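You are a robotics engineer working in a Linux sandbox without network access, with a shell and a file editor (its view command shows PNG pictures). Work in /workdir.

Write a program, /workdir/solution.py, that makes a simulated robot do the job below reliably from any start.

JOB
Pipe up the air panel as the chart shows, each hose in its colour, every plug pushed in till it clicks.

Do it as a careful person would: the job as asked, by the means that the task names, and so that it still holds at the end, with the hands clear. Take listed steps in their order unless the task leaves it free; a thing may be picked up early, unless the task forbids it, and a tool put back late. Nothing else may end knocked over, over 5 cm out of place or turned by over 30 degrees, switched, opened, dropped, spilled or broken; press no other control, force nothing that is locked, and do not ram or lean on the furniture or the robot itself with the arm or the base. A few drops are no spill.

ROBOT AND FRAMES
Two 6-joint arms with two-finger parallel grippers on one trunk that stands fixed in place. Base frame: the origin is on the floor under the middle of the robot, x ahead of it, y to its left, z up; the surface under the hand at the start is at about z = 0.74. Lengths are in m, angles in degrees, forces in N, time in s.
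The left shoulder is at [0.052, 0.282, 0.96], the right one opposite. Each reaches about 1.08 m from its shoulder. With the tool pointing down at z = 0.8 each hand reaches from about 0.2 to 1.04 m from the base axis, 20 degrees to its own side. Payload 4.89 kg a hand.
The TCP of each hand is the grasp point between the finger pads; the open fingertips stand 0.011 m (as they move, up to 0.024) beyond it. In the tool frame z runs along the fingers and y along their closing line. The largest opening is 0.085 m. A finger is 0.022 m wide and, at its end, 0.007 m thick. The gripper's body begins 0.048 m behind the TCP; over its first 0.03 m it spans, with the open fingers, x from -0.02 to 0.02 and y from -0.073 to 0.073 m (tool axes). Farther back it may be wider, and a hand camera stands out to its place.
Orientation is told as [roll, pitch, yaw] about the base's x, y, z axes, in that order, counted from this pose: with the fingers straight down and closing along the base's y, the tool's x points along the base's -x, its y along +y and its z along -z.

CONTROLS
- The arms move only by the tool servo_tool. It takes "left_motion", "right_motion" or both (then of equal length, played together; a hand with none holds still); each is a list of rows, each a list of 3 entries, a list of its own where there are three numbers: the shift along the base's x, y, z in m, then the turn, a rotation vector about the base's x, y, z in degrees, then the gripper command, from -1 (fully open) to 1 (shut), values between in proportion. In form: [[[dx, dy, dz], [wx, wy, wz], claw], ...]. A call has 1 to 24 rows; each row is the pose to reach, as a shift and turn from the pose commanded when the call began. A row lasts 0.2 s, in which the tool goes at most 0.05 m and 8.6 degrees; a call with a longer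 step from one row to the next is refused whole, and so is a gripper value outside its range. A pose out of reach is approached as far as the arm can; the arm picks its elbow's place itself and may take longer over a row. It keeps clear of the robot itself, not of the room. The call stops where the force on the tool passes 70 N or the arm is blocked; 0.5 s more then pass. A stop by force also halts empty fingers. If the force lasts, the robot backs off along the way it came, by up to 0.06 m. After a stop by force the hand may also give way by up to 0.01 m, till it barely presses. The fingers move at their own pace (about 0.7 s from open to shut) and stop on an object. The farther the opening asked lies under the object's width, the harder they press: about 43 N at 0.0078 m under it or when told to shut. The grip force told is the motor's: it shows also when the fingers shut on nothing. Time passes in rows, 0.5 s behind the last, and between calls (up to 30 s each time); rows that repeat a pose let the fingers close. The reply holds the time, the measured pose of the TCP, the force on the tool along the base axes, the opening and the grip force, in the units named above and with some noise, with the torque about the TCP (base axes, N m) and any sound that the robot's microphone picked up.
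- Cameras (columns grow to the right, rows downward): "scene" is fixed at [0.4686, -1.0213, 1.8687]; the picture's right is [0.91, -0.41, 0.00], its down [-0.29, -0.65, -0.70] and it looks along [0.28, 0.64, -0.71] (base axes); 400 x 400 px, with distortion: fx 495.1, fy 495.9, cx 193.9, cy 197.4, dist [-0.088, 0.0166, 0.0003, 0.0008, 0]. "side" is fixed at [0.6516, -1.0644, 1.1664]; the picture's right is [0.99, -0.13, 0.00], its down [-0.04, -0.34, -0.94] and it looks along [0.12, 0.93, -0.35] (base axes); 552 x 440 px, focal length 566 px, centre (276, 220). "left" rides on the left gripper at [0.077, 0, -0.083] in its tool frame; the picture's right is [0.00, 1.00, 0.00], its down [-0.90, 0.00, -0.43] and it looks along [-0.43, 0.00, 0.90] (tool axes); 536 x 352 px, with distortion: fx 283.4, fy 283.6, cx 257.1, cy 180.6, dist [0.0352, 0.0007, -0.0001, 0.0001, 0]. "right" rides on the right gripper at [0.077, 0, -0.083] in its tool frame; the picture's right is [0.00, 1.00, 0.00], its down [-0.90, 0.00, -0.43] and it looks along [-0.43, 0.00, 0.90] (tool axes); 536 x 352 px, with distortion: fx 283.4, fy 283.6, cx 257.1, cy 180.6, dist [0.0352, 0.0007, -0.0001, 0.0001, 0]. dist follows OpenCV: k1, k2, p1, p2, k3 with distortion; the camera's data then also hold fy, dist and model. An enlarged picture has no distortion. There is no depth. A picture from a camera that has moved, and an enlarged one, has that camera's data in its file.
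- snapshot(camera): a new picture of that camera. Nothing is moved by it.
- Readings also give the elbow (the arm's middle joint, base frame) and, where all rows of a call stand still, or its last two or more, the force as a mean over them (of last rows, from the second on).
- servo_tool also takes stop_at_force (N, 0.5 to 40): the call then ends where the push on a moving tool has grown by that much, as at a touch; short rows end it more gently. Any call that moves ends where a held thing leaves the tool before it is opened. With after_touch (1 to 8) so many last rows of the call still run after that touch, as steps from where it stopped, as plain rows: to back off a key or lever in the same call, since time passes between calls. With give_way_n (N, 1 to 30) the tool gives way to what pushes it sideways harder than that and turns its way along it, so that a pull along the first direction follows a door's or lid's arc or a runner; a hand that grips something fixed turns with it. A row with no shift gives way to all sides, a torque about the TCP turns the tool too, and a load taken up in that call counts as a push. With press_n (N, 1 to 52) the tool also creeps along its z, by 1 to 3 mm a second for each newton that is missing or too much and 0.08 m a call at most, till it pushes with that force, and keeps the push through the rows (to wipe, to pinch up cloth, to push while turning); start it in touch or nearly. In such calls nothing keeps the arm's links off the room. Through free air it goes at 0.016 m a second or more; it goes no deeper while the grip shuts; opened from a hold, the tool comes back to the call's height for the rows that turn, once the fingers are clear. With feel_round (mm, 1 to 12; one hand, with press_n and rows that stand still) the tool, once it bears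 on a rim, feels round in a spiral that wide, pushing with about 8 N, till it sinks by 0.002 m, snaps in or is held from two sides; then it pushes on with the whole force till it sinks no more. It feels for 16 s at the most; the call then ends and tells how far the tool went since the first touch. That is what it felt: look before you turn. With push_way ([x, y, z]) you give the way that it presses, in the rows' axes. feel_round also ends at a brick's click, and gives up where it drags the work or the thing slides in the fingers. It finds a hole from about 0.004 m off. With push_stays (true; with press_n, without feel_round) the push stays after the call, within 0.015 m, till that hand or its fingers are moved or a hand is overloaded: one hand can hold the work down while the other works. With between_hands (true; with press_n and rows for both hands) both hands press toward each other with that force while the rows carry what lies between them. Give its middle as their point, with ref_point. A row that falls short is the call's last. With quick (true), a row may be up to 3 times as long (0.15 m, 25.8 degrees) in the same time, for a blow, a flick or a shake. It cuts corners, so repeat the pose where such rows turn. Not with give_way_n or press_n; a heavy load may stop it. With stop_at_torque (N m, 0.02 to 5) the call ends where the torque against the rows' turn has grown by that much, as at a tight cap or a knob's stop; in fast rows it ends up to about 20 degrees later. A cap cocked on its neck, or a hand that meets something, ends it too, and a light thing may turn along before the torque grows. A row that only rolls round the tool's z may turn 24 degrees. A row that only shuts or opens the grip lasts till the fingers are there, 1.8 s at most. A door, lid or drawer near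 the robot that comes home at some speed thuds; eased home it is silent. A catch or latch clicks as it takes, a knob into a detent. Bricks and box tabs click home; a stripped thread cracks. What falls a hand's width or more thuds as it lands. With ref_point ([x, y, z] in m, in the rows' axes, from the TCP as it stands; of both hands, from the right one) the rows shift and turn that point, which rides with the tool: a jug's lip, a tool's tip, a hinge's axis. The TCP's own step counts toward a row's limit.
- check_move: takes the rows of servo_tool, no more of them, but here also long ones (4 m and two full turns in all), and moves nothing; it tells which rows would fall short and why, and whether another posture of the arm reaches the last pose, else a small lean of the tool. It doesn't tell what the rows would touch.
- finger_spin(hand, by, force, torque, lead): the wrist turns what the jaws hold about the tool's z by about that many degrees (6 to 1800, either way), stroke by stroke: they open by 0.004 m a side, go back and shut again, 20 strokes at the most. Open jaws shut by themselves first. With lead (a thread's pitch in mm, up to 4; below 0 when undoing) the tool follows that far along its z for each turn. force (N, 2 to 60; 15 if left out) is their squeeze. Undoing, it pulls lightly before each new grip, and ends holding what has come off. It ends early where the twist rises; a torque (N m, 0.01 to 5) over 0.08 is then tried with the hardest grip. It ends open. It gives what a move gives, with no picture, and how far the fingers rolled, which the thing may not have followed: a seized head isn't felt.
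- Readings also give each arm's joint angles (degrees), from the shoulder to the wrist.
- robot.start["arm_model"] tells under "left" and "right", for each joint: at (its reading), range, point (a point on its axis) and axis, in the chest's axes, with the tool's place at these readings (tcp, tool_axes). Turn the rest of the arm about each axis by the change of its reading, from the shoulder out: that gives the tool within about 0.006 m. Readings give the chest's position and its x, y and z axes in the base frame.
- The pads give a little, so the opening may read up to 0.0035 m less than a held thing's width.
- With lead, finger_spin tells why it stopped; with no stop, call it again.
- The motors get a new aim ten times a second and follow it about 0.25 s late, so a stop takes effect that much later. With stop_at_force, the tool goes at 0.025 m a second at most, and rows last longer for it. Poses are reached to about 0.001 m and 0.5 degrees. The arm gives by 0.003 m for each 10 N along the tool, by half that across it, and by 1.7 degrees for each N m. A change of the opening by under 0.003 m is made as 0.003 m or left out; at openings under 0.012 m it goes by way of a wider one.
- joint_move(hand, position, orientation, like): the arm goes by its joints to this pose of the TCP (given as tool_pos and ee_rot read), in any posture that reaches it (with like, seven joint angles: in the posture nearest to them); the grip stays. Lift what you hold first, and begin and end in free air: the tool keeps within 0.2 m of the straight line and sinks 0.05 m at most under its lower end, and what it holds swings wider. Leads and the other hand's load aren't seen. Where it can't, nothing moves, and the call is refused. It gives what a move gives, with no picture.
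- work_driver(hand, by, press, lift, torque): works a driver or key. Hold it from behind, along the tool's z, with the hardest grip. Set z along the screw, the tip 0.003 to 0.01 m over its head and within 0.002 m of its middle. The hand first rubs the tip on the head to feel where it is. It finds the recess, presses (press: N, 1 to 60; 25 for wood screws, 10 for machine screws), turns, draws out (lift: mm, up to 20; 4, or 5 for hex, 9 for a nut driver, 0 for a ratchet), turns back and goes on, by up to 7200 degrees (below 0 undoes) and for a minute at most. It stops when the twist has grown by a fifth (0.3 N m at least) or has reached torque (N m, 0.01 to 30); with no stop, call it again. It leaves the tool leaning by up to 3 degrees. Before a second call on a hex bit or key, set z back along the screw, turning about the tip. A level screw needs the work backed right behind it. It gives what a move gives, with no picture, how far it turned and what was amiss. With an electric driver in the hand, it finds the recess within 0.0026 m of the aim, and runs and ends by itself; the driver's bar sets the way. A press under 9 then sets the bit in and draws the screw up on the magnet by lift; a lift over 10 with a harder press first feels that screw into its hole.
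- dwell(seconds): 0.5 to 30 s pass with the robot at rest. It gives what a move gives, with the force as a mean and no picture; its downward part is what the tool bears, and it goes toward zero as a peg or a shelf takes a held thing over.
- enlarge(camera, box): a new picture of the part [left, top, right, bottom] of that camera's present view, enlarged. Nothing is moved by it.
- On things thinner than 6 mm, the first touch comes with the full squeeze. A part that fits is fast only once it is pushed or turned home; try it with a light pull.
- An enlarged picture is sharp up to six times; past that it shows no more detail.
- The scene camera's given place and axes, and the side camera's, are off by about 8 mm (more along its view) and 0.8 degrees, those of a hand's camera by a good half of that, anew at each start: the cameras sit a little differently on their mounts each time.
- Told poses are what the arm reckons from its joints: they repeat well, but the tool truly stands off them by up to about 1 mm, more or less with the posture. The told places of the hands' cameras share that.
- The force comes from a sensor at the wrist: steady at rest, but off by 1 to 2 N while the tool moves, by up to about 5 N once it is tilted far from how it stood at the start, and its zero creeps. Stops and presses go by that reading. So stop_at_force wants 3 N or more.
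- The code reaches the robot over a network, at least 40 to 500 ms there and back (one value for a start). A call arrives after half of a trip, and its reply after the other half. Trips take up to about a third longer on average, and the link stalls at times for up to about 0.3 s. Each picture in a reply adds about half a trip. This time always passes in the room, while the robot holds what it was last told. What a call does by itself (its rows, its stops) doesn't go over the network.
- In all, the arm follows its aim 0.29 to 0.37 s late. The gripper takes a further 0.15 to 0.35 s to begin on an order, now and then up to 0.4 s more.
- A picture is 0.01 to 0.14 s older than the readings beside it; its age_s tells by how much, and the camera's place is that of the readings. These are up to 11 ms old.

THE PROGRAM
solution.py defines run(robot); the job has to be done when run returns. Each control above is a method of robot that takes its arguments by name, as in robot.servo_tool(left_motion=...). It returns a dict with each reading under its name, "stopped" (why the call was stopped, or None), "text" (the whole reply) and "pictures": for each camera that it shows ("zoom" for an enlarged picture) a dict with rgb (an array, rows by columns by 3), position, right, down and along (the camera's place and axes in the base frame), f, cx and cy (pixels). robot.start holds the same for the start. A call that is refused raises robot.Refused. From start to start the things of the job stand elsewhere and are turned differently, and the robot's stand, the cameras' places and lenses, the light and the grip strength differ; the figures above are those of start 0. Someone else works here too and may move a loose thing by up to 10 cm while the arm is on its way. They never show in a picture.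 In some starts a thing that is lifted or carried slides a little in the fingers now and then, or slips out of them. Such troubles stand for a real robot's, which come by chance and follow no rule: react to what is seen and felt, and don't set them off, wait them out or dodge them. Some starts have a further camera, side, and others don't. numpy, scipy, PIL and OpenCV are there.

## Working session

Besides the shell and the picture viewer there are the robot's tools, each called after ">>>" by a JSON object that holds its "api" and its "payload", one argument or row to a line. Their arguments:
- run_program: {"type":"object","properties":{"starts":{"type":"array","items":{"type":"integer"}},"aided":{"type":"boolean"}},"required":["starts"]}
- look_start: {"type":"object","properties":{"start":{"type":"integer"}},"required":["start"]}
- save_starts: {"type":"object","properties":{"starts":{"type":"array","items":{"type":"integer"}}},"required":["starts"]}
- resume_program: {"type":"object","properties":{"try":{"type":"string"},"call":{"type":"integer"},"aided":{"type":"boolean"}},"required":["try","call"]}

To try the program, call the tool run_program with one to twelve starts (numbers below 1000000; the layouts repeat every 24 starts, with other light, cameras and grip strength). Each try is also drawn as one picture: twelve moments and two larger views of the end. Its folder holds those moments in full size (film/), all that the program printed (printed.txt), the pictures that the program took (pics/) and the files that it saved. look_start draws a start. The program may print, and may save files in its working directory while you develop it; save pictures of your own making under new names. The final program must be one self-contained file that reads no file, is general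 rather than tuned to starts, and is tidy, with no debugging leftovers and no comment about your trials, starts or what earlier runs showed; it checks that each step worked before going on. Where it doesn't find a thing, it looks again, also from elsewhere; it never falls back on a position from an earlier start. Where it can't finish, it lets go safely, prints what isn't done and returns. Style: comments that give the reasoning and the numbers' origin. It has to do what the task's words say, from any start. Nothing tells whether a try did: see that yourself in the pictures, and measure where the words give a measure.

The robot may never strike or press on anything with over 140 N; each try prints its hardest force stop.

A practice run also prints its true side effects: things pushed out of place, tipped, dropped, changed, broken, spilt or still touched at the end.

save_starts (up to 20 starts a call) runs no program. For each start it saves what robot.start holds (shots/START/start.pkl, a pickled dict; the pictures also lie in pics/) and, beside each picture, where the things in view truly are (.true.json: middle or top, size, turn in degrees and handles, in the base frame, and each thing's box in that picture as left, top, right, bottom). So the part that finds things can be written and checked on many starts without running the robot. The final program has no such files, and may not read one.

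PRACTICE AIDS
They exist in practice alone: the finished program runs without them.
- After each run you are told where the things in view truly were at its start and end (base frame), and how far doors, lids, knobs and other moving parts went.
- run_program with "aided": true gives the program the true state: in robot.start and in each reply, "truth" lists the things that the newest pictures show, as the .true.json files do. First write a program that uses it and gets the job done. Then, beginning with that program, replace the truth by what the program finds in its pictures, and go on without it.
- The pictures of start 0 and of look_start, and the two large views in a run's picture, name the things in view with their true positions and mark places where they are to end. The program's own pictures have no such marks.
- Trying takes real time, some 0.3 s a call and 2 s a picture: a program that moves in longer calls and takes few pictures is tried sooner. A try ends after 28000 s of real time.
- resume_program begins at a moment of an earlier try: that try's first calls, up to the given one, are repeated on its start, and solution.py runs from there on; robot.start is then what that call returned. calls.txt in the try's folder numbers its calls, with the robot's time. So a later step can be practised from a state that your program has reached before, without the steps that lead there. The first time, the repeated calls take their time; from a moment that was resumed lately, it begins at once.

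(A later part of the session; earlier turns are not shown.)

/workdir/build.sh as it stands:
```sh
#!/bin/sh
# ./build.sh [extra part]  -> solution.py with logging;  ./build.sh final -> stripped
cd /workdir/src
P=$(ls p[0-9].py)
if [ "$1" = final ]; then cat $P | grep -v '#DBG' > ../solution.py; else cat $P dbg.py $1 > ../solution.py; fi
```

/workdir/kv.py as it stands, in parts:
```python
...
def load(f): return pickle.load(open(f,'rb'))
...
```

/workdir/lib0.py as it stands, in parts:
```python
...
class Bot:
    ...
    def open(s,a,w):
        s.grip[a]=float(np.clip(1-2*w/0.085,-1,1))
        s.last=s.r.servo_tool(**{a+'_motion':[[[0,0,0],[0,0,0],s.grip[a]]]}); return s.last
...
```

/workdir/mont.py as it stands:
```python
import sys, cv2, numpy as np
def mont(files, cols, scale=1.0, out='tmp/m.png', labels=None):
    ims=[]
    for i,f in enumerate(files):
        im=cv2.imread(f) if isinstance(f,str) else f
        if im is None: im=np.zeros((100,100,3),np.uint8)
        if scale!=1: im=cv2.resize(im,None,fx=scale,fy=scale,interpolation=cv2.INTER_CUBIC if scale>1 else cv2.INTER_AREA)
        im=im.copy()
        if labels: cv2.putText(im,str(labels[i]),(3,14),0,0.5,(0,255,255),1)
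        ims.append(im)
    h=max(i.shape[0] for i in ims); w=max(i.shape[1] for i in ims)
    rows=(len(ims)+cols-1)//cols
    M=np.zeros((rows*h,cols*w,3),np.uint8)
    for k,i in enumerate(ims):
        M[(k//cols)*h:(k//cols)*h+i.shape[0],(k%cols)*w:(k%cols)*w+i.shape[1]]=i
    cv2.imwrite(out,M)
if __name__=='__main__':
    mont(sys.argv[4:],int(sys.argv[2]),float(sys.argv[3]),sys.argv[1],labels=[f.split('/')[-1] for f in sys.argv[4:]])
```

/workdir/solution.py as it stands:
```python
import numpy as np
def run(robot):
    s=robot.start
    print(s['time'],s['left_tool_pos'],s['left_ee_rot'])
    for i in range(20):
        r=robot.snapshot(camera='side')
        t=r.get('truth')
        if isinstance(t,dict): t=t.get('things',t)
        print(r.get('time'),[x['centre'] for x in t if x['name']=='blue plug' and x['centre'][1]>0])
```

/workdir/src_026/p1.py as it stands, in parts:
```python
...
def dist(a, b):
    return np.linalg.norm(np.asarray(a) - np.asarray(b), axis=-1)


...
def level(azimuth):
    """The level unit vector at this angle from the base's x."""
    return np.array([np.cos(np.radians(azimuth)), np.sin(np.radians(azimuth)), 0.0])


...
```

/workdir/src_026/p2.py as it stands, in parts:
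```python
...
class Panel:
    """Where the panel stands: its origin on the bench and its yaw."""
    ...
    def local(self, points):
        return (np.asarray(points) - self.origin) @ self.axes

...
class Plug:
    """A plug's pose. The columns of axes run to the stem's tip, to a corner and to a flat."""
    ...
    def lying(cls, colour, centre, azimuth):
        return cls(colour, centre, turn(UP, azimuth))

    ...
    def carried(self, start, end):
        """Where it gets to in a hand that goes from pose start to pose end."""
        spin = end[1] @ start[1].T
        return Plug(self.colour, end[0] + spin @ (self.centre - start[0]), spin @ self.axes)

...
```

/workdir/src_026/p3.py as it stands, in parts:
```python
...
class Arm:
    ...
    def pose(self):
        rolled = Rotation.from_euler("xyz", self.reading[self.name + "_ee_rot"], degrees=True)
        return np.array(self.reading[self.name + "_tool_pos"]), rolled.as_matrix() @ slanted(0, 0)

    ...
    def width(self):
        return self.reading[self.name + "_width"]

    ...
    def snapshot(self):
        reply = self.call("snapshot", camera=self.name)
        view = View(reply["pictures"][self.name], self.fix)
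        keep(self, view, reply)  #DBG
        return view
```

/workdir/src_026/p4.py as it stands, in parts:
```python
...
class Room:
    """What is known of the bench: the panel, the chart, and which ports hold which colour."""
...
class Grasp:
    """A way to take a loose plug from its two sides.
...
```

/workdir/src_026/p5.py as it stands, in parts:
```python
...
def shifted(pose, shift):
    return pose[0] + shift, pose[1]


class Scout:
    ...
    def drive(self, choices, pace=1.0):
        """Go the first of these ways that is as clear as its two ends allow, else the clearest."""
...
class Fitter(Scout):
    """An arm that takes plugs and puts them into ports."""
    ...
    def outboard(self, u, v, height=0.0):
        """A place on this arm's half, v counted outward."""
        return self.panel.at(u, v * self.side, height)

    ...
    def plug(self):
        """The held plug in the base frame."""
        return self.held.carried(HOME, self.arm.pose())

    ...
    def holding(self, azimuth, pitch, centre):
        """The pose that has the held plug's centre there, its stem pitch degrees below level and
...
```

```bash
cd /workdir; cat > src/h262.py <<'E'

import time
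def setup(robot, start=262, name='left', fix=(0.001,0.0008,0.0113,-0.0054,0.0013,-0.0061), origin=(0.7144,-0.0502,0.7408), yaw=0.17, held=True):
    now = robot.start
    first = pickle.load(open(f'/workdir/shots/{start}/start.pkl', 'rb'))
    class R:
        def __getattr__(self, n): return first if n == 'start' else getattr(robot, n)
    room = Room()
    f = Fitter(Arm(R(), name), room)
    f.arm.reading = now; f.arm.aim = f.arm.pose(); f.arm.opening = 0 if f.arm.width() < 0.017 else f.arm.width()
    f.arm.fix = np.array(fix)
    room.panel = f.panel = Panel(origin, yaw)
    if name == 'left':
        for c, ks in (('blue', ('P', 'AIR')), ('green', ('A', 'OUT')), ('orange', ('B', 'IN'))):
            for k in ks: room.filled[(-1, k)] = c
    if held:
        model = Plug.lying('blue', UP, 0)
        f.held = model.carried(Grasp(model, 0, 0, -45, 0, 0).pose, HOME)
    return f
def ends(robot, f, colour='blue', cam='side'):
    t = robot.snapshot(camera=cam)['truth']
    P = [x for x in t if x['name'] == colour + ' plug' and x['centre'][1] * f.side > -0.02 and dist(x['centre'], f.arm.pose()[0]) > 0.05]
    return [(f.panel.local(x['centre']).round(3).tolist(), x['yaw'], x['tilt']) for x in P]
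E
cat > mh.sh <<'E'
#!/bin/sh
# mh.sh : body on stdin -> solution.py with harness h262
cd /workdir; (cat src/h262.py; cat) > src/e1.py; ./build.sh e1.py
E
chmod +x mh.sh; ./mh.sh <<'E'
def run(robot):
    f = setup(robot); key=(1,'P'); azimuth=0.17
    self=f
    u, v = np.abs(PORTS[key])
    low = PORT_H + TIP + 0.018
    way = [self.outboard(0.01, 0.46, 0.21), self.outboard(-0.02, 0.40, 0.14), self.outboard(-0.02, 0.33, low), self.outboard(u, v, low)]
    self.drive([[self.holding(azimuth, 90, point + rise * UP) for point in way] for rise in (0, 0.05)], 0.5)
    print(f.arm.reading['time'], ends(robot,f))
E
```

```text
(no output)
```

>>> {"api": "resume_program", "payload": {
  "try": "026_start262",
  "call": 216,
  "aided": true
}}

```text
start 262: the program ran to its end; ended at 464 s after 2 calls; force stops 0; side effects: tube blue push b is still touched; picture: runs/030_start262/film.png
truly, at the start (base frame, m): blue air hose middle [0.905, 0.213, 0.743]; blue plug middle [0.911, 0.045, 0.746], turned -174.0 degrees; blue plug middle [0.899, 0.381, 0.746], turned -172.0 degrees; green air hose middle [0.932, 0.149, 0.743]; green plug middle [0.911, -0.018, 0.746], turned 175.0 degrees; green plug middle [0.954, 0.316, 0.746], turned 176.0 degrees; orange air hose middle [1.021, 0.195, 0.743]; orange plug middle [1.025, 0.027, 0.746], turned -169.0 degrees; orange plug middle [1.016, 0.363, 0.746], turned -169.0 degrees; blue air hose middle [0.894, -0.341, 0.743]; blue plug middle [0.926, -0.177, 0.746], turned 178.0 degrees; blue plug middle [0.862, -0.506, 0.746], turned 178.0 degrees; green air hose middle [1.0, -0.178, 0.743]; green plug middle [0.989, -0.01, 0.746], turned -162.0 degrees; green plug middle [1.011, -0.345, 0.746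], turned -160.0 degrees; orange air hose middle [1.023, -0.25, 0.743]
truly, at the end (base frame, m): blue air hose middle [0.693, 0.139, 0.809]; blue plug middle [0.604, 0.249, 0.728], turned 66.0 degrees; blue plug middle [0.715, 0.055, 0.829], turned 1.0 degrees; green air hose middle [0.932, 0.149, 0.743]; green plug middle [0.911, -0.018, 0.746], turned 174.0 degrees; green plug middle [0.954, 0.316, 0.746], turned 176.0 degrees; orange air hose middle [1.021, 0.195, 0.743]; orange plug middle [1.025, 0.027, 0.746], turned -169.0 degrees; orange plug middle [1.016, 0.363, 0.746], turned -169.0 degrees; blue air hose middle [0.736, -0.148, 0.858]; blue plug middle [0.715, -0.073, 0.8], turned 9.0 degrees; blue plug middle [0.715, -0.157, 0.8], turned -180.0 degrees; green air hose middle [0.769, -0.13, 0.86]; green plug middle [0.82, -0.135, 0.8], turned 137.0 degrees; green plug middle [0.715, -0.2, 0.8], turned 170.0 degrees; orange air hose middle [0.785, -0.223, 0.885]
463.9 [([-0.11, 0.3, -0.013], 66.0, 57)]
```

```bash
cd /workdir; ls runs/030_start262/film; python3 - <<'E'
import os,cv2
from mont import mont
d='runs/030_start262/film/'
fs=sorted(os.listdir(d))
ims=[cv2.imread(d+f) for f in fs]; print([i.shape for i in ims][:2])
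mont([i[20:220,20:220] for i in ims],4,2,labels=fs)
E
```

```text
00_455s.png
01_455s.png
02_455s.png
03_455s.png
04_455s.png
05_455s.png
06_464s.png
07_464s.png
08_464s.png
09_464s.png
10_464s.png
11_464s.png
[(400, 640, 3), (400, 640, 3)]
```

View /workdir/tmp/m.png

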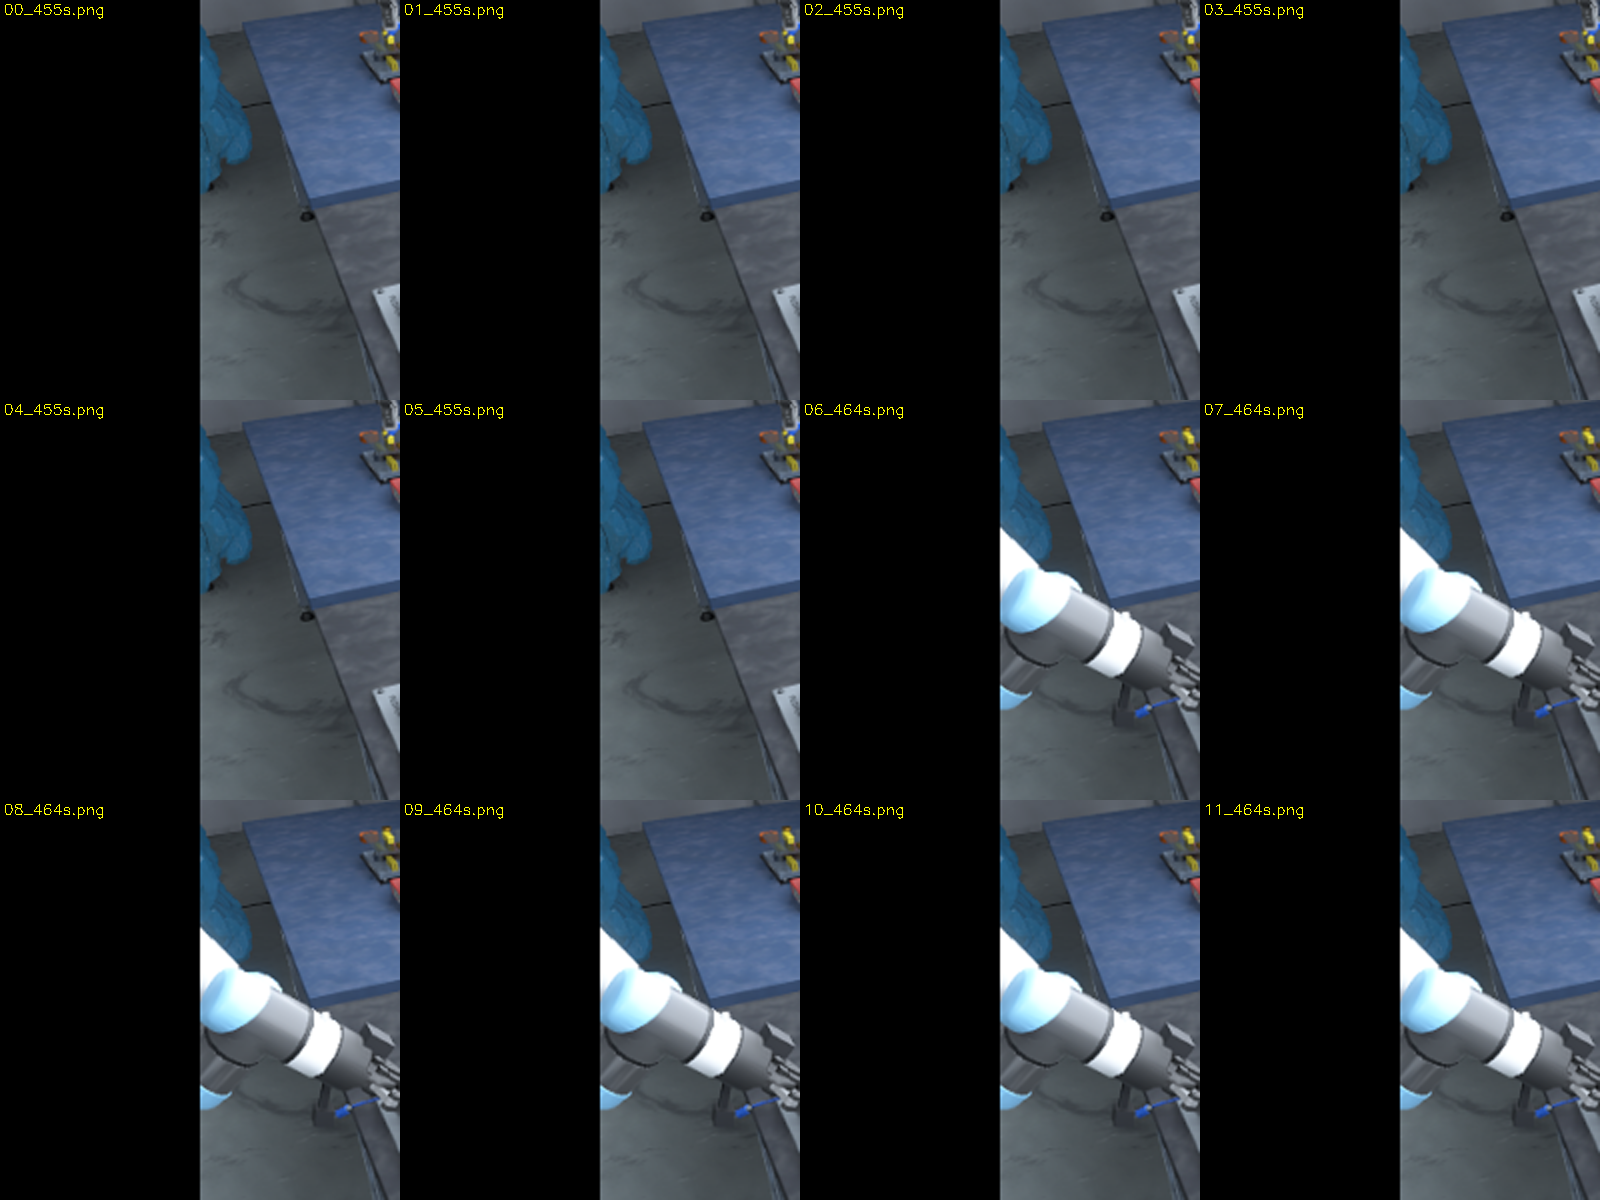

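```bash
cd /workdir; ./mh.sh <<'E'
def run(robot):
    f = setup(robot); key=(1,'P'); azimuth=0.17
    self=f
    u, v = np.abs(PORTS[key])
    low = PORT_H + TIP + 0.018
    way = [self.outboard(0.01, 0.46, 0.21), self.outboard(-0.02, 0.40, 0.14), self.outboard(-0.02, 0.33, low), self.outboard(u, v, low)]
    real=f.arm.servo
    def servo(poses, **o):
        for a,b in [(0,7)]+[(k,k+2) for k in range(7,len(poses),2)]:
            real(poses[a:b], **o)
            print(b, f.panel.local(f.plug().centre).round(3), ends(robot,f))
            robot.enlarge(camera='scene',box=[40,90,200,250])
    f.arm.servo=servo
    self.drive([[self.holding(azimuth, 90, point + rise * UP) for point in way] for rise in (0, 0.05)], 0.5)
E
```

```text
(no output)
```

>>> {"api": "resume_program", "payload": {
  "try": "026_start262",
  "call": 216,
  "aided": true
}}

```text
start 262: the program ran to its end; ended at 477 s after 27 calls; force stops 0; side effects: tube blue push b is still touched; picture: runs/031_start262/film.png
truly, at the start (base frame, m): blue air hose middle [0.905, 0.213, 0.743]; blue plug middle [0.911, 0.045, 0.746], turned -174.0 degrees; blue plug middle [0.899, 0.381, 0.746], turned -172.0 degrees; green air hose middle [0.932, 0.149, 0.743]; green plug middle [0.911, -0.018, 0.746], turned 175.0 degrees; green plug middle [0.954, 0.316, 0.746], turned 176.0 degrees; orange air hose middle [1.021, 0.195, 0.743]; orange plug middle [1.025, 0.027, 0.746], turned -169.0 degrees; orange plug middle [1.016, 0.363, 0.746], turned -169.0 degrees; blue air hose middle [0.894, -0.341, 0.743]; blue plug middle [0.926, -0.177, 0.746], turned 178.0 degrees; blue plug middle [0.862, -0.506, 0.746], turned 178.0 degrees; green air hose middle [1.0, -0.178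, 0.743]; green plug middle [0.989, -0.01, 0.746], turned -162.0 degrees; green plug middle [1.011, -0.345, 0.746], turned -160.0 degrees; orange air hose middle [1.023, -0.25, 0.743]
truly, at the end (base frame, m): blue air hose middle [0.691, 0.144, 0.81]; blue plug middle [0.604, 0.256, 0.727], turned 65.0 degrees; blue plug middle [0.714, 0.057, 0.83], turned 11.0 degrees; green air hose middle [0.932, 0.149, 0.743]; green plug middle [0.911, -0.018, 0.746], turned 174.0 degrees; green plug middle [0.954, 0.316, 0.746], turned 176.0 degrees; orange air hose middle [1.021, 0.195, 0.743]; orange plug middle [1.025, 0.027, 0.746], turned -169.0 degrees; orange plug middle [1.016, 0.363, 0.746], turned -169.0 degrees; blue air hose middle [0.736, -0.148, 0.858]; blue plug middle [0.715, -0.073, 0.8], turned 9.0 degrees; blue plug middle [0.715, -0.157, 0.8], turned -180.0 degrees; green air hose middle [0.769, -0.13, 0.86]; green plug middle [0.82, -0.135, 0.8], turned 137.0 degrees; green plug middle [0.715, -0.2, 0.8], turned 170.0 degrees; orange air hose middle [0.785, -0.223, 0.885]
7 [-0.004  0.427  0.17 ] [([-0.11, 0.407, -0.018], -15.0, 43)]
9 [-0.02   0.397  0.138] [([-0.11, 0.407, -0.018], -15.0, 43)]
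11 [-0.018  0.357  0.113] [([-0.116, 0.411, -0.008], 53.0, 70)]
13 [-0.016  0.316  0.095] [([-0.116, 0.41, -0.008], 77.0, 70)]
15 [-0.004  0.271  0.093] [([-0.113, 0.417, -0.011], 67.0, 62)]
17 [0.002 0.224 0.093] [([-0.109, 0.421, -0.014], 66.0, 56)]
19 [0.005 0.177 0.093] [([-0.109, 0.374, -0.013], 66.0, 57)]
21 [0.002 0.13  0.095] [([-0.109, 0.327, -0.013], 66.0, 57)]
23 [-0.001  0.107  0.096] [([-0.109, 0.307, -0.014], 65.0, 56)]
```

```bash
cd /workdir; cat > tmp/exp.py <<'E'
low = PORT_H + TIP + 0.018
PATHS = dict(
  old=[(0.04,0.53,0.29),(0.01,0.46,0.21),(-0.02,0.40,0.14),(-0.02,0.33,low)],
  A=[(0.04,0.54,0.29),(0.04,0.52,0.25),(0.02,0.42,0.225),(-0.02,0.35,0.15),(-0.02,0.28,low)],
)
def trial(robot, f, name, key, shake, phi, wait):
    az = f.panel.yaw
    P = [f.outboard(*p) for p in PATHS[name]] + [f.outboard(*np.abs(PORTS[key]), low)]
    if f.arm.aim[0][2] < 0.95:
        f.arm.go([shifted(f.arm.aim, 0.2 * UP)], 0.7)
    hang = f.holding(az, 90, P[0])
    f.arm.go([shifted(hang, 0.02 * UP), hang], 0.6)
    if shake:
        f.arm.servo([shifted(hang, shake * np.sin(k * 2 * np.pi / 5) * level(phi)) for k in range(1, 11)])
    time.sleep(wait)
    f.arm.go([f.holding(az, 90, p) for p in P[1:]], 0.5)
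    print(name, key[1], shake, phi, round(wait, 2), ends(robot, f), round(f.arm.width(), 4))
E
(cat tmp/exp.py; cat <<'E'
def run(robot):
    f = setup(robot)
    dice = np.random.default_rng(1)
    for i in range(16):
        wait = dice.uniform(0, 1)
        for name in ('old', 'A'):
            trial(robot, f, name, (1, 'PB'[i % 2]), 0.007, i * 45 % 180, wait)
E
) | ./mh.sh
```

```text
(no output)
```

>>> {"api": "resume_program", "payload": {
  "try": "026_start262",
  "call": 216,
  "aided": true
}}

```text
start 262: the program ran to its end; ended at 923 s after 159 calls; force stops 0; side effects: tube blue push b is still touched; picture: runs/032_start262/film.png
truly, at the start (base frame, m): blue air hose middle [0.905, 0.213, 0.743]; blue plug middle [0.911, 0.045, 0.746], turned -174.0 degrees; blue plug middle [0.899, 0.381, 0.746], turned -172.0 degrees; green air hose middle [0.932, 0.149, 0.743]; green plug middle [0.911, -0.018, 0.746], turned 175.0 degrees; green plug middle [0.954, 0.316, 0.746], turned 176.0 degrees; orange air hose middle [1.021, 0.195, 0.743]; orange plug middle [1.025, 0.027, 0.746], turned -169.0 degrees; orange plug middle [1.016, 0.363, 0.746], turned -169.0 degrees; blue air hose middle [0.894, -0.341, 0.743]; blue plug middle [0.926, -0.177, 0.746], turned 178.0 degrees; blue plug middle [0.862, -0.506, 0.746], turned 178.0 degrees; green air hose middle [1.0, -0.178, 0.743]; green plug middle [0.989, -0.01, 0.746], turned -162.0 degrees; green plug middle [1.011, -0.345, 0.746], turned -160.0 degrees; orange air hose middle [1.023, -0.25, 0.743]
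truly, at the end (base frame, m): blue air hose middle [0.762, 0.233, 0.792]; blue plug middle [0.78, 0.387, 0.746], turned 0.0 degrees; blue plug middle [0.709, 0.142, 0.827], turned 35.0 degrees; green air hose middle [0.932, 0.149, 0.743]; green plug middle [0.911, -0.018, 0.746], turned 174.0 degrees; green plug middle [0.954, 0.316, 0.746], turned 176.0 degrees; orange air hose middle [1.021, 0.195, 0.743]; orange plug middle [1.025, 0.027, 0.746], turned -169.0 degrees; orange plug middle [1.016, 0.363, 0.746], turned -169.0 degrees; blue air hose middle [0.736, -0.148, 0.858]; blue plug middle [0.715, -0.073, 0.8], turned 9.0 degrees; blue plug middle [0.715, -0.157, 0.8], turned -180.0 degrees; green air hose middle [0.769, -0.13, 0.86]; green plug middle [0.82, -0.135, 0.8], turned 137.0 degrees; green plug middle [0.715, -0.2, 0.8], turned 170.0 degrees; orange air hose middle [0.785, -0.223, 0.885]
old P 0.007 0 0.51 [([0.075, 0.329, 0.006], 5.0, 84)] 0.0147
A P 0.007 0 0.51 [([0.05, 0.346, 0.006], 6.0, 85)] 0.0133
old B 0.007 45 0.95 [([0.056, 0.427, 0.006], 1.0, 90)] 0.0133
A B 0.007 45 0.95 [([0.044, 0.431, 0.006], 4.0, 90)] 0.0129
old P 0.007 90 0.14 [([0.085, 0.342, 0.007], -3.0, 85)] 0.0129
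A P 0.007 90 0.14 [([0.053, 0.349, 0.006], 4.0, 85)] 0.0129
old B 0.007 135 0.95 [([0.088, 0.425, 0.005], -8.0, 90)] 0.0129
A B 0.007 135 0.95 [([0.06, 0.431, 0.006], 0.0, 90)] 0.0129
old P 0.007 0 0.31 [([0.086, 0.342, 0.006], -4.0, 85)] 0.0129
A P 0.007 0 0.31 [([0.06, 0.348, 0.006], 3.0, 85)] 0.0129
old B 0.007 45 0.42 [([0.06, 0.43, 0.005], 0.0, 90)] 0.0129
A B 0.007 45 0.42 [([0.075, 0.429, 0.006], -4.0, 89)] 0.0129
old P 0.007 90 0.83 [([0.052, 0.35, 0.006], 4.0, 85)] 0.0129
A P 0.007 90 0.83 [([0.058, 0.351, 0.006], 3.0, 85)] 0.0129
old B 0.007 135 0.41 [([0.051, 0.431, 0.005], 3.0, 90)] 0.0129
A B 0.007 135 0.41 [([0.061, 0.433, 0.005], -1.0, 90)] 0.0129
old P 0.007 0 0.55 [([0.073, 0.349, 0.006], -1.0, 85)] 0.0129
A P 0.007 0 0.55 [([0.066, 0.35, 0.006], 1.0, 85)] 0.0129
old B 0.007 45 0.03 [([0.051, 0.432, 0.005], 3.0, 90)] 0.0129
A B 0.007 45 0.03 [([0.06, 0.431, 0.005], 0.0, 90)] 0.0129
old P 0.007 90 0.75 [([0.058, 0.351, 0.006], 3.0, 85)] 0.0129
A P 0.007 90 0.75 [([0.047, 0.351, 0.006], 6.0, 85)] 0.0129
old B 0.007 135 0.54 [([0.06, 0.432, 0.005], 0.0, 90)] 0.0129
A B 0.007 135 0.54 [([0.055, 0.434, 0.005], 1.0, 90)] 0.0129
old P 0.007 0 0.33 [([0.077, 0.35, 0.006], -2.0, 85)] 0.0129
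A P 0.007 0 0.33 [([0.05, 0.353, 0.006], 5.0, 86)] 0.0129
old B 0.007 45 0.79 [([0.07, 0.433, 0.005], -2.0, 90)] 0.0129
A B 0.007 45 0.79 [([0.063, 0.434, 0.005], 0.0, 90)] 0.0129
old P 0.007 90 0.3 [([0.066, 0.353, 0.006], 2.0, 86)] 0.0129
A P 0.007 90 0.3 [([0.05, 0.355, 0.006], 7.0, 85)] 0.0129
old B 0.007 135 0.45 [([0.057, 0.437, 0.005], 2.0, 90)] 0.0129
A B 0.007 135 0.45 [([0.067, 0.437, 0.005], 0.0, 90)] 0.0129
```

```bash
cd /workdir; (cat tmp/exp.py; cat <<'E'
def run(robot):
    f = setup(robot)
    dice = np.random.default_rng(2)
    for i in range(24):
        wait = dice.uniform(0, 1)
        for name in ('old', 'A'):
            trial(robot, f, name, (1, 'P'), 0.016, (60, 20, 100, 150)[i % 4], wait)
E
) | ./mh.sh
```

```text
(no output)
```

>>> {"api": "resume_program", "payload": {
  "try": "026_start262",
  "call": 216,
  "aided": true
}}

```text
start 262: the program crashed; ended at 956 s after 165 calls; force stops 0; side effects: none; picture: runs/033_start262/film.png
truly, at the start (base frame, m): blue air hose middle [0.905, 0.213, 0.743]; blue plug middle [0.911, 0.045, 0.746], turned -174.0 degrees; blue plug middle [0.899, 0.381, 0.746], turned -172.0 degrees; green air hose middle [0.932, 0.149, 0.743]; green plug middle [0.911, -0.018, 0.746], turned 175.0 degrees; green plug middle [0.954, 0.316, 0.746], turned 176.0 degrees; orange air hose middle [1.021, 0.195, 0.743]; orange plug middle [1.025, 0.027, 0.746], turned -169.0 degrees; orange plug middle [1.016, 0.363, 0.746], turned -169.0 degrees; blue air hose middle [0.894, -0.341, 0.743]; blue plug middle [0.926, -0.177, 0.746], turned 178.0 degrees; blue plug middle [0.862, -0.506, 0.746], turned 178.0 degrees; green air hose middle [1.0, -0.178, 0.743]; green plug middle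 [0.989, -0.01, 0.746], turned -162.0 degrees; green plug middle [1.011, -0.345, 0.746], turned -160.0 degrees; orange air hose middle [1.023, -0.25, 0.743]
truly, at the end (base frame, m): blue air hose middle [0.79, 0.063, 0.774]; blue plug middle [0.738, 0.037, 0.758], turned -168.0 degrees; blue plug middle [0.765, 0.004, 0.76], turned 43.0 degrees; green air hose middle [0.932, 0.149, 0.743]; green plug middle [0.911, -0.018, 0.746], turned 174.0 degrees; green plug middle [0.954, 0.316, 0.746], turned 176.0 degrees; orange air hose middle [1.021, 0.195, 0.743]; orange plug middle [1.025, 0.027, 0.746], turned -169.0 degrees; orange plug middle [1.016, 0.363, 0.746], turned -169.0 degrees; blue air hose middle [0.736, -0.148, 0.858]; blue plug middle [0.715, -0.073, 0.8], turned 9.0 degrees; blue plug middle [0.715, -0.157, 0.8], turned -180.0 degrees; green air hose middle [0.769, -0.13, 0.86]; green plug middle [0.82, -0.135, 0.8], turned 137.0 degrees; green plug middle [0.715, -0.2, 0.8], turned 170.0 degrees; orange air hose middle [0.785, -0.223, 0.885]
47
old P 0.016 150 0.09 [([0.015, 0.341, 0.006], 17.0, 84)] 0.0143
A P 0.016 150 0.09 [([0.055, 0.341, 0.006], 5.0, 84)] 0.0143
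old P 0.016 60 0.6 [([-0.0, 0.341, 0.006], 21.0, 84)] 0.0143
A P 0.016 60 0.6 [([0.077, 0.339, 0.007], -3.0, 85)] 0.0133
old P 0.016 20 0.73 [([0.018, 0.349, 0.006], 12.0, 85)] 0.0129
A P 0.016 20 0.73 [([0.035, 0.349, 0.006], 7.0, 85)] 0.0129
old P 0.016 100 0.19 [([0.031, 0.349, 0.006], 8.0, 85)] 0.0129
A P 0.016 100 0.19 [([0.032, 0.35, 0.006], 8.0, 85)] 0.0129
old P 0.016 150 0.06 [([0.046, 0.349, 0.006], 4.0, 85)] 0.0129
A P 0.016 150 0.06 [([0.06, 0.348, 0.006], 0.0, 85)] 0.0129
old P 0.016 60 0.27 [([0.041, 0.351, 0.006], 6.0, 85)] 0.0129
A P 0.016 60 0.27 [([0.042, 0.351, 0.006], 5.0, 85)] 0.0129
old P 0.016 20 0.66 [([0.046, 0.352, 0.006], 4.0, 85)] 0.0129
A P 0.016 20 0.66 [([0.049, 0.351, 0.006], 3.0, 85)] 0.0129
old P 0.016 100 0.56 [([0.034, 0.353, 0.006], 7.0, 85)] 0.0129
A P 0.016 100 0.56 [([0.035, 0.356, 0.006], 6.0, 86)] 0.0129
old P 0.016 150 0.15 [([0.049, 0.354, 0.006], 2.0, 86)] 0.0129
A P 0.016 150 0.15 [([0.054, 0.355, 0.006], 1.0, 86)] 0.0129
old P 0.016 60 0.43 [([0.041, 0.357, 0.006], 4.0, 86)] 0.0129
A P 0.016 60 0.43 [([0.044, 0.357, 0.006], 4.0, 86)] 0.0129
old P 0.016 20 0.67 [([0.051, 0.357, 0.006], 2.0, 86)] 0.0129
A P 0.016 20 0.67 [([0.05, 0.358, 0.006], 2.0, 86)] 0.0129
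old P 0.016 100 0.42 [([0.035, 0.36, 0.006], 5.0, 86)] 0.0129
A P 0.016 100 0.42 [([0.049, 0.359, 0.006], 2.0, 86)] 0.0129
old P 0.016 150 0.63 [([0.034, 0.359, 0.006], 6.0, 86)] 0.0129
A P 0.016 150 0.63 [([0.057, 0.359, 0.006], 0.0, 86)] 0.0129
old P 0.016 60 0.97 [([0.025, 0.358, 0.006], 9.0, 86)] 0.0129
Traceback (most recent call last):
  File "solution.py", line 2104, in run
    trial(robot, f, name, (1, 'P'), 0.016, (60, 20, 100, 150)[i % 4], wait)
    ~~~~~^^^^^^^^^^^^^^^^^^^^^^^^^^^^^^^^^^^^^^^^^^^^^^^^^^^^^^^^^^^^^^^^^^
  File "solution.py", line 2090, in trial
    f.arm.go([shifted(f.arm.aim, 0.2 * UP)], 0.7)
    ~~~~~~~~^^^^^^^^^^^^^^^^^^^^^^^^^^^^^^^^^^^^^
  File "solution.py", line 956, in go
    raise Setback(f"the {self.name} arm was stopped: {stopped}")
<run_path>.Setback: the left arm was stopped: stopped in row 6 (left hand): the held thing left the tool; the commanded pose is now the measured one
```

```bash
cd /workdir; ./mh.sh <<'E'
def run(robot):
    f = setup(robot); key=(1,'P'); azimuth=0.17
    self=f
    u, v = np.abs(PORTS[key])
    low = PORT_H + TIP + 0.018
    way = [self.outboard(0.01, 0.46, 0.21), self.outboard(-0.02, 0.40, 0.14), self.outboard(-0.02, 0.33, low), self.outboard(u, v, low)]
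    real=f.arm.servo
    def servo(poses, **o):
        for a,b in [(0,3),(3,4),(4,5),(5,6),(6,7)]:
            real(poses[a:b], **o)
            for i in range(3): print(b, f.panel.local(f.plug().centre).round(3), ends(robot,f))
            robot.enlarge(camera='side',box=[190,60,360,200])
            robot.enlarge(camera='scene',box=[40,60,180,200])
    f.arm.servo=servo
    self.drive([[self.holding(azimuth, 90, point + rise * UP) for point in way] for rise in (0, 0.05)], 0.5)
E
```

```text
(no output)
```

>>> {"api": "resume_program", "payload": {
  "try": "026_start262",
  "call": 216,
  "aided": true
}}

```text
start 262: the program ran to its end; ended at 472 s after 30 calls; force stops 0; side effects: tube blue push b is still touched; picture: runs/034_start262/film.png
truly, at the start (base frame, m): blue air hose middle [0.905, 0.213, 0.743]; blue plug middle [0.911, 0.045, 0.746], turned -174.0 degrees; blue plug middle [0.899, 0.381, 0.746], turned -172.0 degrees; green air hose middle [0.932, 0.149, 0.743]; green plug middle [0.911, -0.018, 0.746], turned 175.0 degrees; green plug middle [0.954, 0.316, 0.746], turned 176.0 degrees; orange air hose middle [1.021, 0.195, 0.743]; orange plug middle [1.025, 0.027, 0.746], turned -169.0 degrees; orange plug middle [1.016, 0.363, 0.746], turned -169.0 degrees; blue air hose middle [0.894, -0.341, 0.743]; blue plug middle [0.926, -0.177, 0.746], turned 178.0 degrees; blue plug middle [0.862, -0.506, 0.746], turned 178.0 degrees; green air hose middle [1.0, -0.178, 0.743]; green plug middle [0.989, -0.01, 0.746], turned -162.0 degrees; green plug middle [1.011, -0.345, 0.746], turned -160.0 degrees; orange air hose middle [1.023, -0.25, 0.743]
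truly, at the end (base frame, m): blue air hose middle [0.777, 0.368, 0.861]; blue plug middle [0.791, 0.443, 0.748], turned 7.0 degrees; blue plug middle [0.71, 0.376, 0.904], turned 0.0 degrees; green air hose middle [0.932, 0.149, 0.743]; green plug middle [0.911, -0.018, 0.746], turned 174.0 degrees; green plug middle [0.954, 0.316, 0.746], turned 176.0 degrees; orange air hose middle [1.021, 0.195, 0.743]; orange plug middle [1.025, 0.027, 0.746], turned -169.0 degrees; orange plug middle [1.016, 0.363, 0.746], turned -169.0 degrees; blue air hose middle [0.736, -0.148, 0.858]; blue plug middle [0.715, -0.073, 0.8], turned 9.0 degrees; blue plug middle [0.715, -0.157, 0.8], turned -180.0 degrees; green air hose middle [0.769, -0.13, 0.86]; green plug middle [0.82, -0.135, 0.8], turned 137.0 degrees; green plug middle [0.715, -0.2, 0.8], turned 170.0 degrees; orange air hose middle [0.785, -0.223, 0.885]
3 [0.024 0.485 0.237] [([0.017, 0.472, 0.014], -8.0, 41)]
3 [0.024 0.485 0.237] [([0.234, 0.516, 0.075], -1.0, 41)]
3 [0.024 0.485 0.237] [([0.092, 0.497, 0.014], -9.0, 41)]
4 [0.017 0.47  0.221] [([0.08, 0.497, 0.014], 12.0, 42)]
4 [0.017 0.47  0.221] [([0.08, 0.497, 0.014], 12.0, 41)]
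4 [0.017 0.47  0.221] [([0.08, 0.497, 0.014], 12.0, 41)]
5 [0.009 0.456 0.205] [([0.08, 0.494, 0.012], 18.0, 53)]
5 [0.009 0.456 0.205] [([0.08, 0.494, 0.012], 18.0, 53)]
5 [0.009 0.456 0.205] [([0.08, 0.494, 0.012], 18.0, 53)]
6 [0.003 0.441 0.187] [([0.078, 0.493, 0.007], 6.0, 71)]
6 [0.003 0.441 0.187] [([0.078, 0.493, 0.007], 6.0, 71)]
6 [0.003 0.441 0.187] [([0.078, 0.493, 0.007], 6.0, 71)]
7 [-0.005  0.427  0.17 ] [([0.078, 0.493, 0.007], 7.0, 72)]
7 [-0.005  0.427  0.17 ] [([0.078, 0.493, 0.007], 7.0, 72)]
7 [-0.005  0.427  0.17 ] [([0.078, 0.493, 0.007], 7.0, 73)]
```

```bash
cd /workdir; ls runs/034_start262/pics | grep png | tr '\n' ' '; P=runs/034_start262/pics; python3 - <<'E'
import os,cv2
from mont import mont
d='runs/034_start262/pics/'
fs=sorted([f for f in os.listdir(d) if f.endswith('png')])
s=[f for f in fs if 'side' in f and not f.startswith('000')][:4]
z=[f for f in fs if 'zoom' in f][:4]
ims=[cv2.resize(cv2.imread(d+f)[40:220,190:400],(420,360),interpolation=cv2.INTER_CUBIC) for f in s]+[cv2.resize(cv2.imread(d+f),(420,360)) for f in z]
mont(ims,4,1,labels=s+z)
E
```

```text
259_side.png 260_side.png 261_side.png 262_zoom.png 263_zoom.png 265_side.png 266_side.png 267_side.png 268_zoom.png 269_zoom.png 271_side.png 272_side.png 273_side.png 274_zoom.png 275_zoom.png 277_side.png 278_side.png 279_side.png 280_zoom.png 281_zoom.png 283_side.png 284_side.png 285_side.png 286_zoom.png 287_zoom.png 
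```

View /workdir/tmp/m.png

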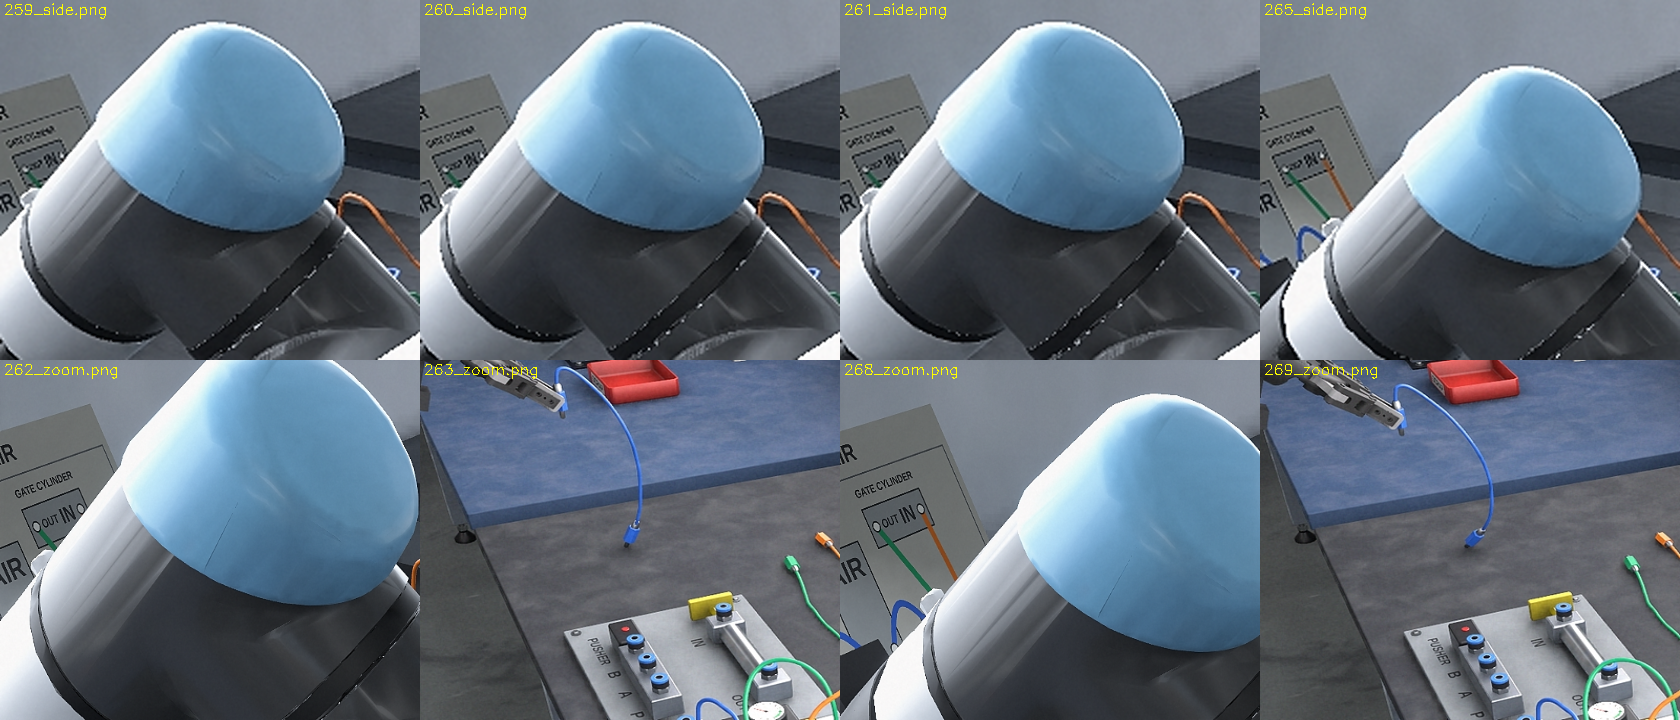

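```bash
cd /workdir; ./mh.sh <<'E'
def run(robot):
    f = setup(robot); az=0.17
    H=lambda *p: f.holding(az, 90, f.outboard(*p))
    def watch(tag,n=3): print(tag, [ends(robot,f,cam='scene')[:1] for i in range(n)], round(f.arm.width(),4))
    f.arm.go([H(0.024,0.485,0.29)],0.5); watch('level',4)
    dice=np.random.default_rng(0)
    for i in range(14):
        hang=H(0.04,0.53,0.29)
        f.arm.go([hang],0.6)
        f.arm.servo([shifted(hang, 0.012 * np.sin(k * 2 * np.pi / 5) * level(60)) for k in range(1, 11)])
        watch('  hang',2)
        time.sleep(dice.uniform(0,1))
        f.arm.go([H(0.024,0.485,0.237)],0.5); watch('land',2)
E
```

```text
(no output)
```

>>> {"api": "resume_program", "payload": {
  "try": "026_start262",
  "call": 216,
  "aided": true
}}

```text
start 262: the program ran to its end; ended at 566 s after 103 calls; force stops 0; side effects: tube blue push b is still touched; picture: runs/035_start262/film.png
truly, at the start (base frame, m): blue air hose middle [0.905, 0.213, 0.743]; blue plug middle [0.911, 0.045, 0.746], turned -174.0 degrees; blue plug middle [0.899, 0.381, 0.746], turned -172.0 degrees; green air hose middle [0.932, 0.149, 0.743]; green plug middle [0.911, -0.018, 0.746], turned 175.0 degrees; green plug middle [0.954, 0.316, 0.746], turned 176.0 degrees; orange air hose middle [1.021, 0.195, 0.743]; orange plug middle [1.025, 0.027, 0.746], turned -169.0 degrees; orange plug middle [1.016, 0.363, 0.746], turned -169.0 degrees; blue air hose middle [0.894, -0.341, 0.743]; blue plug middle [0.926, -0.177, 0.746], turned 178.0 degrees; blue plug middle [0.862, -0.506, 0.746], turned 178.0 degrees; green air hose middle [1.0, -0.178, 0.743]; green plug middle [0.989, -0.01, 0.746], turned -162.0 degrees; green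 plug middle [1.011, -0.345, 0.746], turned -160.0 degrees; orange air hose middle [1.023, -0.25, 0.743]
truly, at the end (base frame, m): blue air hose middle [0.776, 0.437, 0.907]; blue plug middle [0.744, 0.416, 0.755], turned -4.0 degrees; blue plug middle [0.737, 0.434, 0.971], turned 12.0 degrees; green air hose middle [0.932, 0.149, 0.743]; green plug middle [0.911, -0.018, 0.746], turned 174.0 degrees; green plug middle [0.954, 0.316, 0.746], turned 176.0 degrees; orange air hose middle [1.021, 0.195, 0.743]; orange plug middle [1.025, 0.027, 0.746], turned -169.0 degrees; orange plug middle [1.016, 0.363, 0.746], turned -169.0 degrees; blue air hose middle [0.736, -0.148, 0.858]; blue plug middle [0.715, -0.073, 0.8], turned 9.0 degrees; blue plug middle [0.715, -0.157, 0.8], turned -180.0 degrees; green air hose middle [0.769, -0.13, 0.86]; green plug middle [0.82, -0.135, 0.8], turned 137.0 degrees; green plug middle [0.715, -0.2, 0.8], turned 170.0 degrees; orange air hose middle [0.785, -0.223, 0.885]
], [([0.08, 0.505, 0.052], 3.0, 6)], [([0.048, 0.451, 0.051], -9.0, 8)]] 0.0147
  hang [[([0.087, 0.544, 0.048], 9.0, 3)], [([0.091, 0.54, 0.049], 8.0, 2)]] 0.0147
land [[([0.084, 0.517, 0.016], 10.0, 22)], [([0.084, 0.517, 0.016], 10.0, 22)]] 0.0147
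  hang [[([0.118, 0.574, 0.056], 12.0, 12)], [([0.084, 0.551, 0.048], 11.0, 5)]] 0.0147
land [[([0.047, 0.476, 0.015], 1.0, 34)], [([0.047, 0.476, 0.015], 1.0, 34)]] 0.0147
  hang [[([0.122, 0.6, 0.062], 15.0, 16)], [([0.049, 0.521, 0.046], 7.0, 10)]] 0.0147
land [[([0.037, 0.466, 0.015], 0.0, 36)], [([0.036, 0.466, 0.015], -1.0, 36)]] 0.0147
  hang [[([0.116, 0.603, 0.062], 16.0, 17)], [([0.046, 0.518, 0.046], 7.0, 11)]] 0.0147
land [[([0.036, 0.465, 0.015], -3.0, 36)], [([0.036, 0.465, 0.015], -4.0, 36)]] 0.0147
  hang [[([0.119, 0.603, 0.062], 16.0, 17)], [([0.047, 0.517, 0.046], 7.0, 11)]] 0.0147
land [[([0.053, 0.518, 0.015], 3.0, 35)], [([0.053, 0.518, 0.015], 3.0, 36)]] 0.0147
  hang [[([0.13, 0.575, 0.058], 11.0, 14)], [([0.057, 0.54, 0.046], 10.0, 8)]] 0.0147
land [[([0.018, 0.567, 0.015], 21.0, 37)], [([0.018, 0.567, 0.015], 21.0, 37)]] 0.0147
  hang [[([0.098, 0.585, 0.054], 14.0, 12)], [([0.05, 0.572, 0.049], 16.0, 13)]] 0.0147
land [[([0.107, 0.551, 0.016], 14.0, 30)], [([0.107, 0.551, 0.016], 14.0, 30)]] 0.0147
  hang [[([0.128, 0.587, 0.06], 13.0, 16)], [([0.082, 0.562, 0.048], 13.0, 7)]] 0.0147
land [[([0.1, 0.545, 0.015], 8.0, 33)], [([0.1, 0.545, 0.015], 8.0, 32)]] 0.0147
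  hang [[([0.121, 0.577, 0.056], 12.0, 13)], [([0.085, 0.56, 0.048], 13.0, 6)]] 0.0147
land [[([0.105, 0.539, 0.016], 9.0, 30)], [([0.105, 0.539, 0.016], 9.0, 30)]] 0.0147
  hang [[([0.122, 0.577, 0.056], 12.0, 13)], [([0.091, 0.56, 0.049], 12.0, 6)]] 0.0147
land [[([0.069, 0.518, 0.015], 4.0, 32)], [([0.069, 0.518, 0.015], 4.0, 32)]] 0.0147
  hang [[([0.121, 0.573, 0.056], 12.0, 12)], [([0.076, 0.549, 0.046], 11.0, 5)]] 0.0147
land [[([0.088, 0.536, 0.016], 15.0, 30)], [([0.088, 0.536, 0.016], 15.0, 30)]] 0.0147
  hang [[([0.113, 0.561, 0.052], 11.0, 8)], [([0.092, 0.559, 0.048], 12.0, 6)]] 0.0147
land [[([0.06, 0.534, 0.015], 28.0, 31)], [([0.06, 0.534, 0.015], 29.0, 31)]] 0.0147
  hang [[([0.128, 0.561, 0.055], 11.0, 11)], [([0.072, 0.553, 0.046], 12.0, 7)]] 0.0147
land [[([0.051, 0.56, 0.015], 24.0, 34)], [([0.051, 0.56, 0.015], 24.0, 35)]] 0.0147
  hang [[([0.122, 0.578, 0.056], 13.0, 13)], [([0.054, 0.564, 0.047], 15.0, 11)]] 0.0147
land [[([0.031, 0.466, 0.014], -3.0, 38)], [([0.031, 0.467, 0.014], -4.0, 38)]] 0.0147
```

```bash
cd /workdir; head -2 runs/035_start262/printed.txt; python3 - <<'E'
# where was the first plug taken, and which trails went over the edge?
import os,json,numpy as np
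for run in sorted(os.listdir('/workdir/runs')):
    if run[:3] not in('025','026'): continue
    C=[l.split() for l in open('/workdir/runs/'+run+'/calls.txt')]
    dt=[float(b[1])-float(a[1]) for a,b in zip(C,C[1:]) if b[3]=='enlarge' and a[3]=='servo_tool']
    print(run, round(np.median(dt),2), end=' | ')
E
```

```text
level [[([0.069, 0.472, 0.05], -6.0, 3)], [([0.099, 0.525, 0.058], 6.0, 10)], [([0.08, 0.505, 0.052], 3.0, 6)], [([0.048, 0.451, 0.051], -9.0, 8)]] 0.0147
  hang [[([0.087, 0.544, 0.048], 9.0, 3)], [([0.091, 0.54, 0.049], 8.0, 2)]] 0.0147
025_start240 0.5 | 025_start242 0.1 | 025_start243 0.4 | 025_start250 0.2 | 025_start251 0.4 | 025_start252 0.1 | 025_start253 0.0 | 025_start255 0.1 | 025_start256 0.2 | 025_start257 0.1 | 025_start259 0.3 | 025_start263 0.5 | 026_start241 0.2 | 026_start244 0.0 | 026_start245 0.2 | 026_start246 0.2 | 026_start247 0.2 | 026_start248 0.1 | 026_start249 0.4 | 026_start254 0.2 | 026_start258 0.3 | 026_start260 0.1 | 026_start261 0.2 | 026_start262 0.2 | 
```

```bash
cd /workdir; python3 - <<'E'
import os,json,numpy as np
for run,n in (('025_start242','299'),('025_start250','269'),('025_start256','271'),('025_start257','322'),('025_start263','372'),('026_start245','310'),('026_start246','306')):
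    d='runs/'+run+'/'
    C=[l.split() for l in open(d+'calls.txt')]
    pc=[c for c in C if c[3] in('enlarge','snapshot')]
    fs=sorted([f for f in os.listdir(d+'pics') if f.endswith('.png') and not f.startswith('000')],key=lambda f:int(f.split('_')[0]))
    k=int(pc[fs.index(n+'_zoom.png')][0])
    s=''.join('e' if c[3]!='servo_tool' else 's' for c in C[:k])
    import re
    m=[x for x in re.finditer('(?=(sssss+es{4,7}ee))',s)][-1]
    i=m.start(); j=i+len(m.group(1))
    print(run,k,[(c[0],c[1],c[3][0]) for c in C[j-9:j]])
E
```

```text
025_start242 261 [('234', '468.6', 's'), ('235', '468.7', 'e'), ('236', '473.9', 's'), ('237', '477.2', 's'), ('238', '480.6', 's'), ('239', '485.3', 's'), ('240', '486.2', 's'), ('241', '486.3', 'e'), ('242', '488.2', 'e')]
025_start250 232 [('186', '383.8', 's'), ('187', '384.0', 'e'), ('188', '389.5', 's'), ('189', '393.4', 's'), ('190', '397.0', 's'), ('191', '402.2', 's'), ('192', '403.3', 's'), ('193', '403.5', 'e'), ('194', '405.5', 'e')]
025_start256 233 [('185', '450.3', 's'), ('186', '450.5', 'e'), ('187', '455.9', 's'), ('188', '459.6', 's'), ('189', '463.0', 's'), ('190', '468.3', 's'), ('191', '469.3', 's'), ('192', '469.5', 'e'), ('193', '471.5', 'e')]
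025_start257 281 [('232', '452.5', 's'), ('233', '452.7', 'e'), ('234', '457.9', 's'), ('235', '461.8', 's'), ('236', '465.4', 's'), ('237', '470.2', 's'), ('238', '471.3', 's'), ('239', '471.4', 'e'), ('240', '473.3', 'e')]
025_start263 323 [('296', '723.2', 's'), ('297', '724.5', 's'), ('298', '725.0', 'e'), ('299', '730.7', 's'), ('300', '736.6', 's'), ('301', '741.5', 's'), ('302', '742.8', 's'), ('303', '743.2', 'e'), ('304', '746.0', 'e')]
026_start245 267 [('240', '561.1', 's'), ('241', '561.4', 'e'), ('242', '566.2', 's'), ('243', '569.9', 's'), ('244', '573.5', 's'), ('245', '578.4', 's'), ('246', '579.5', 's'), ('247', '579.8', 'e'), ('248', '581.7', 'e')]
026_start246 264 [('238', '481.3', 's'), ('239', '481.5', 'e'), ('240', '486.7', 's'), ('241', '490.9', 's'), ('242', '495.0', 's'), ('243', '499.9', 's'), ('244', '501.0', 's'), ('245', '501.2', 'e'), ('246', '503.0', 'e')]
```

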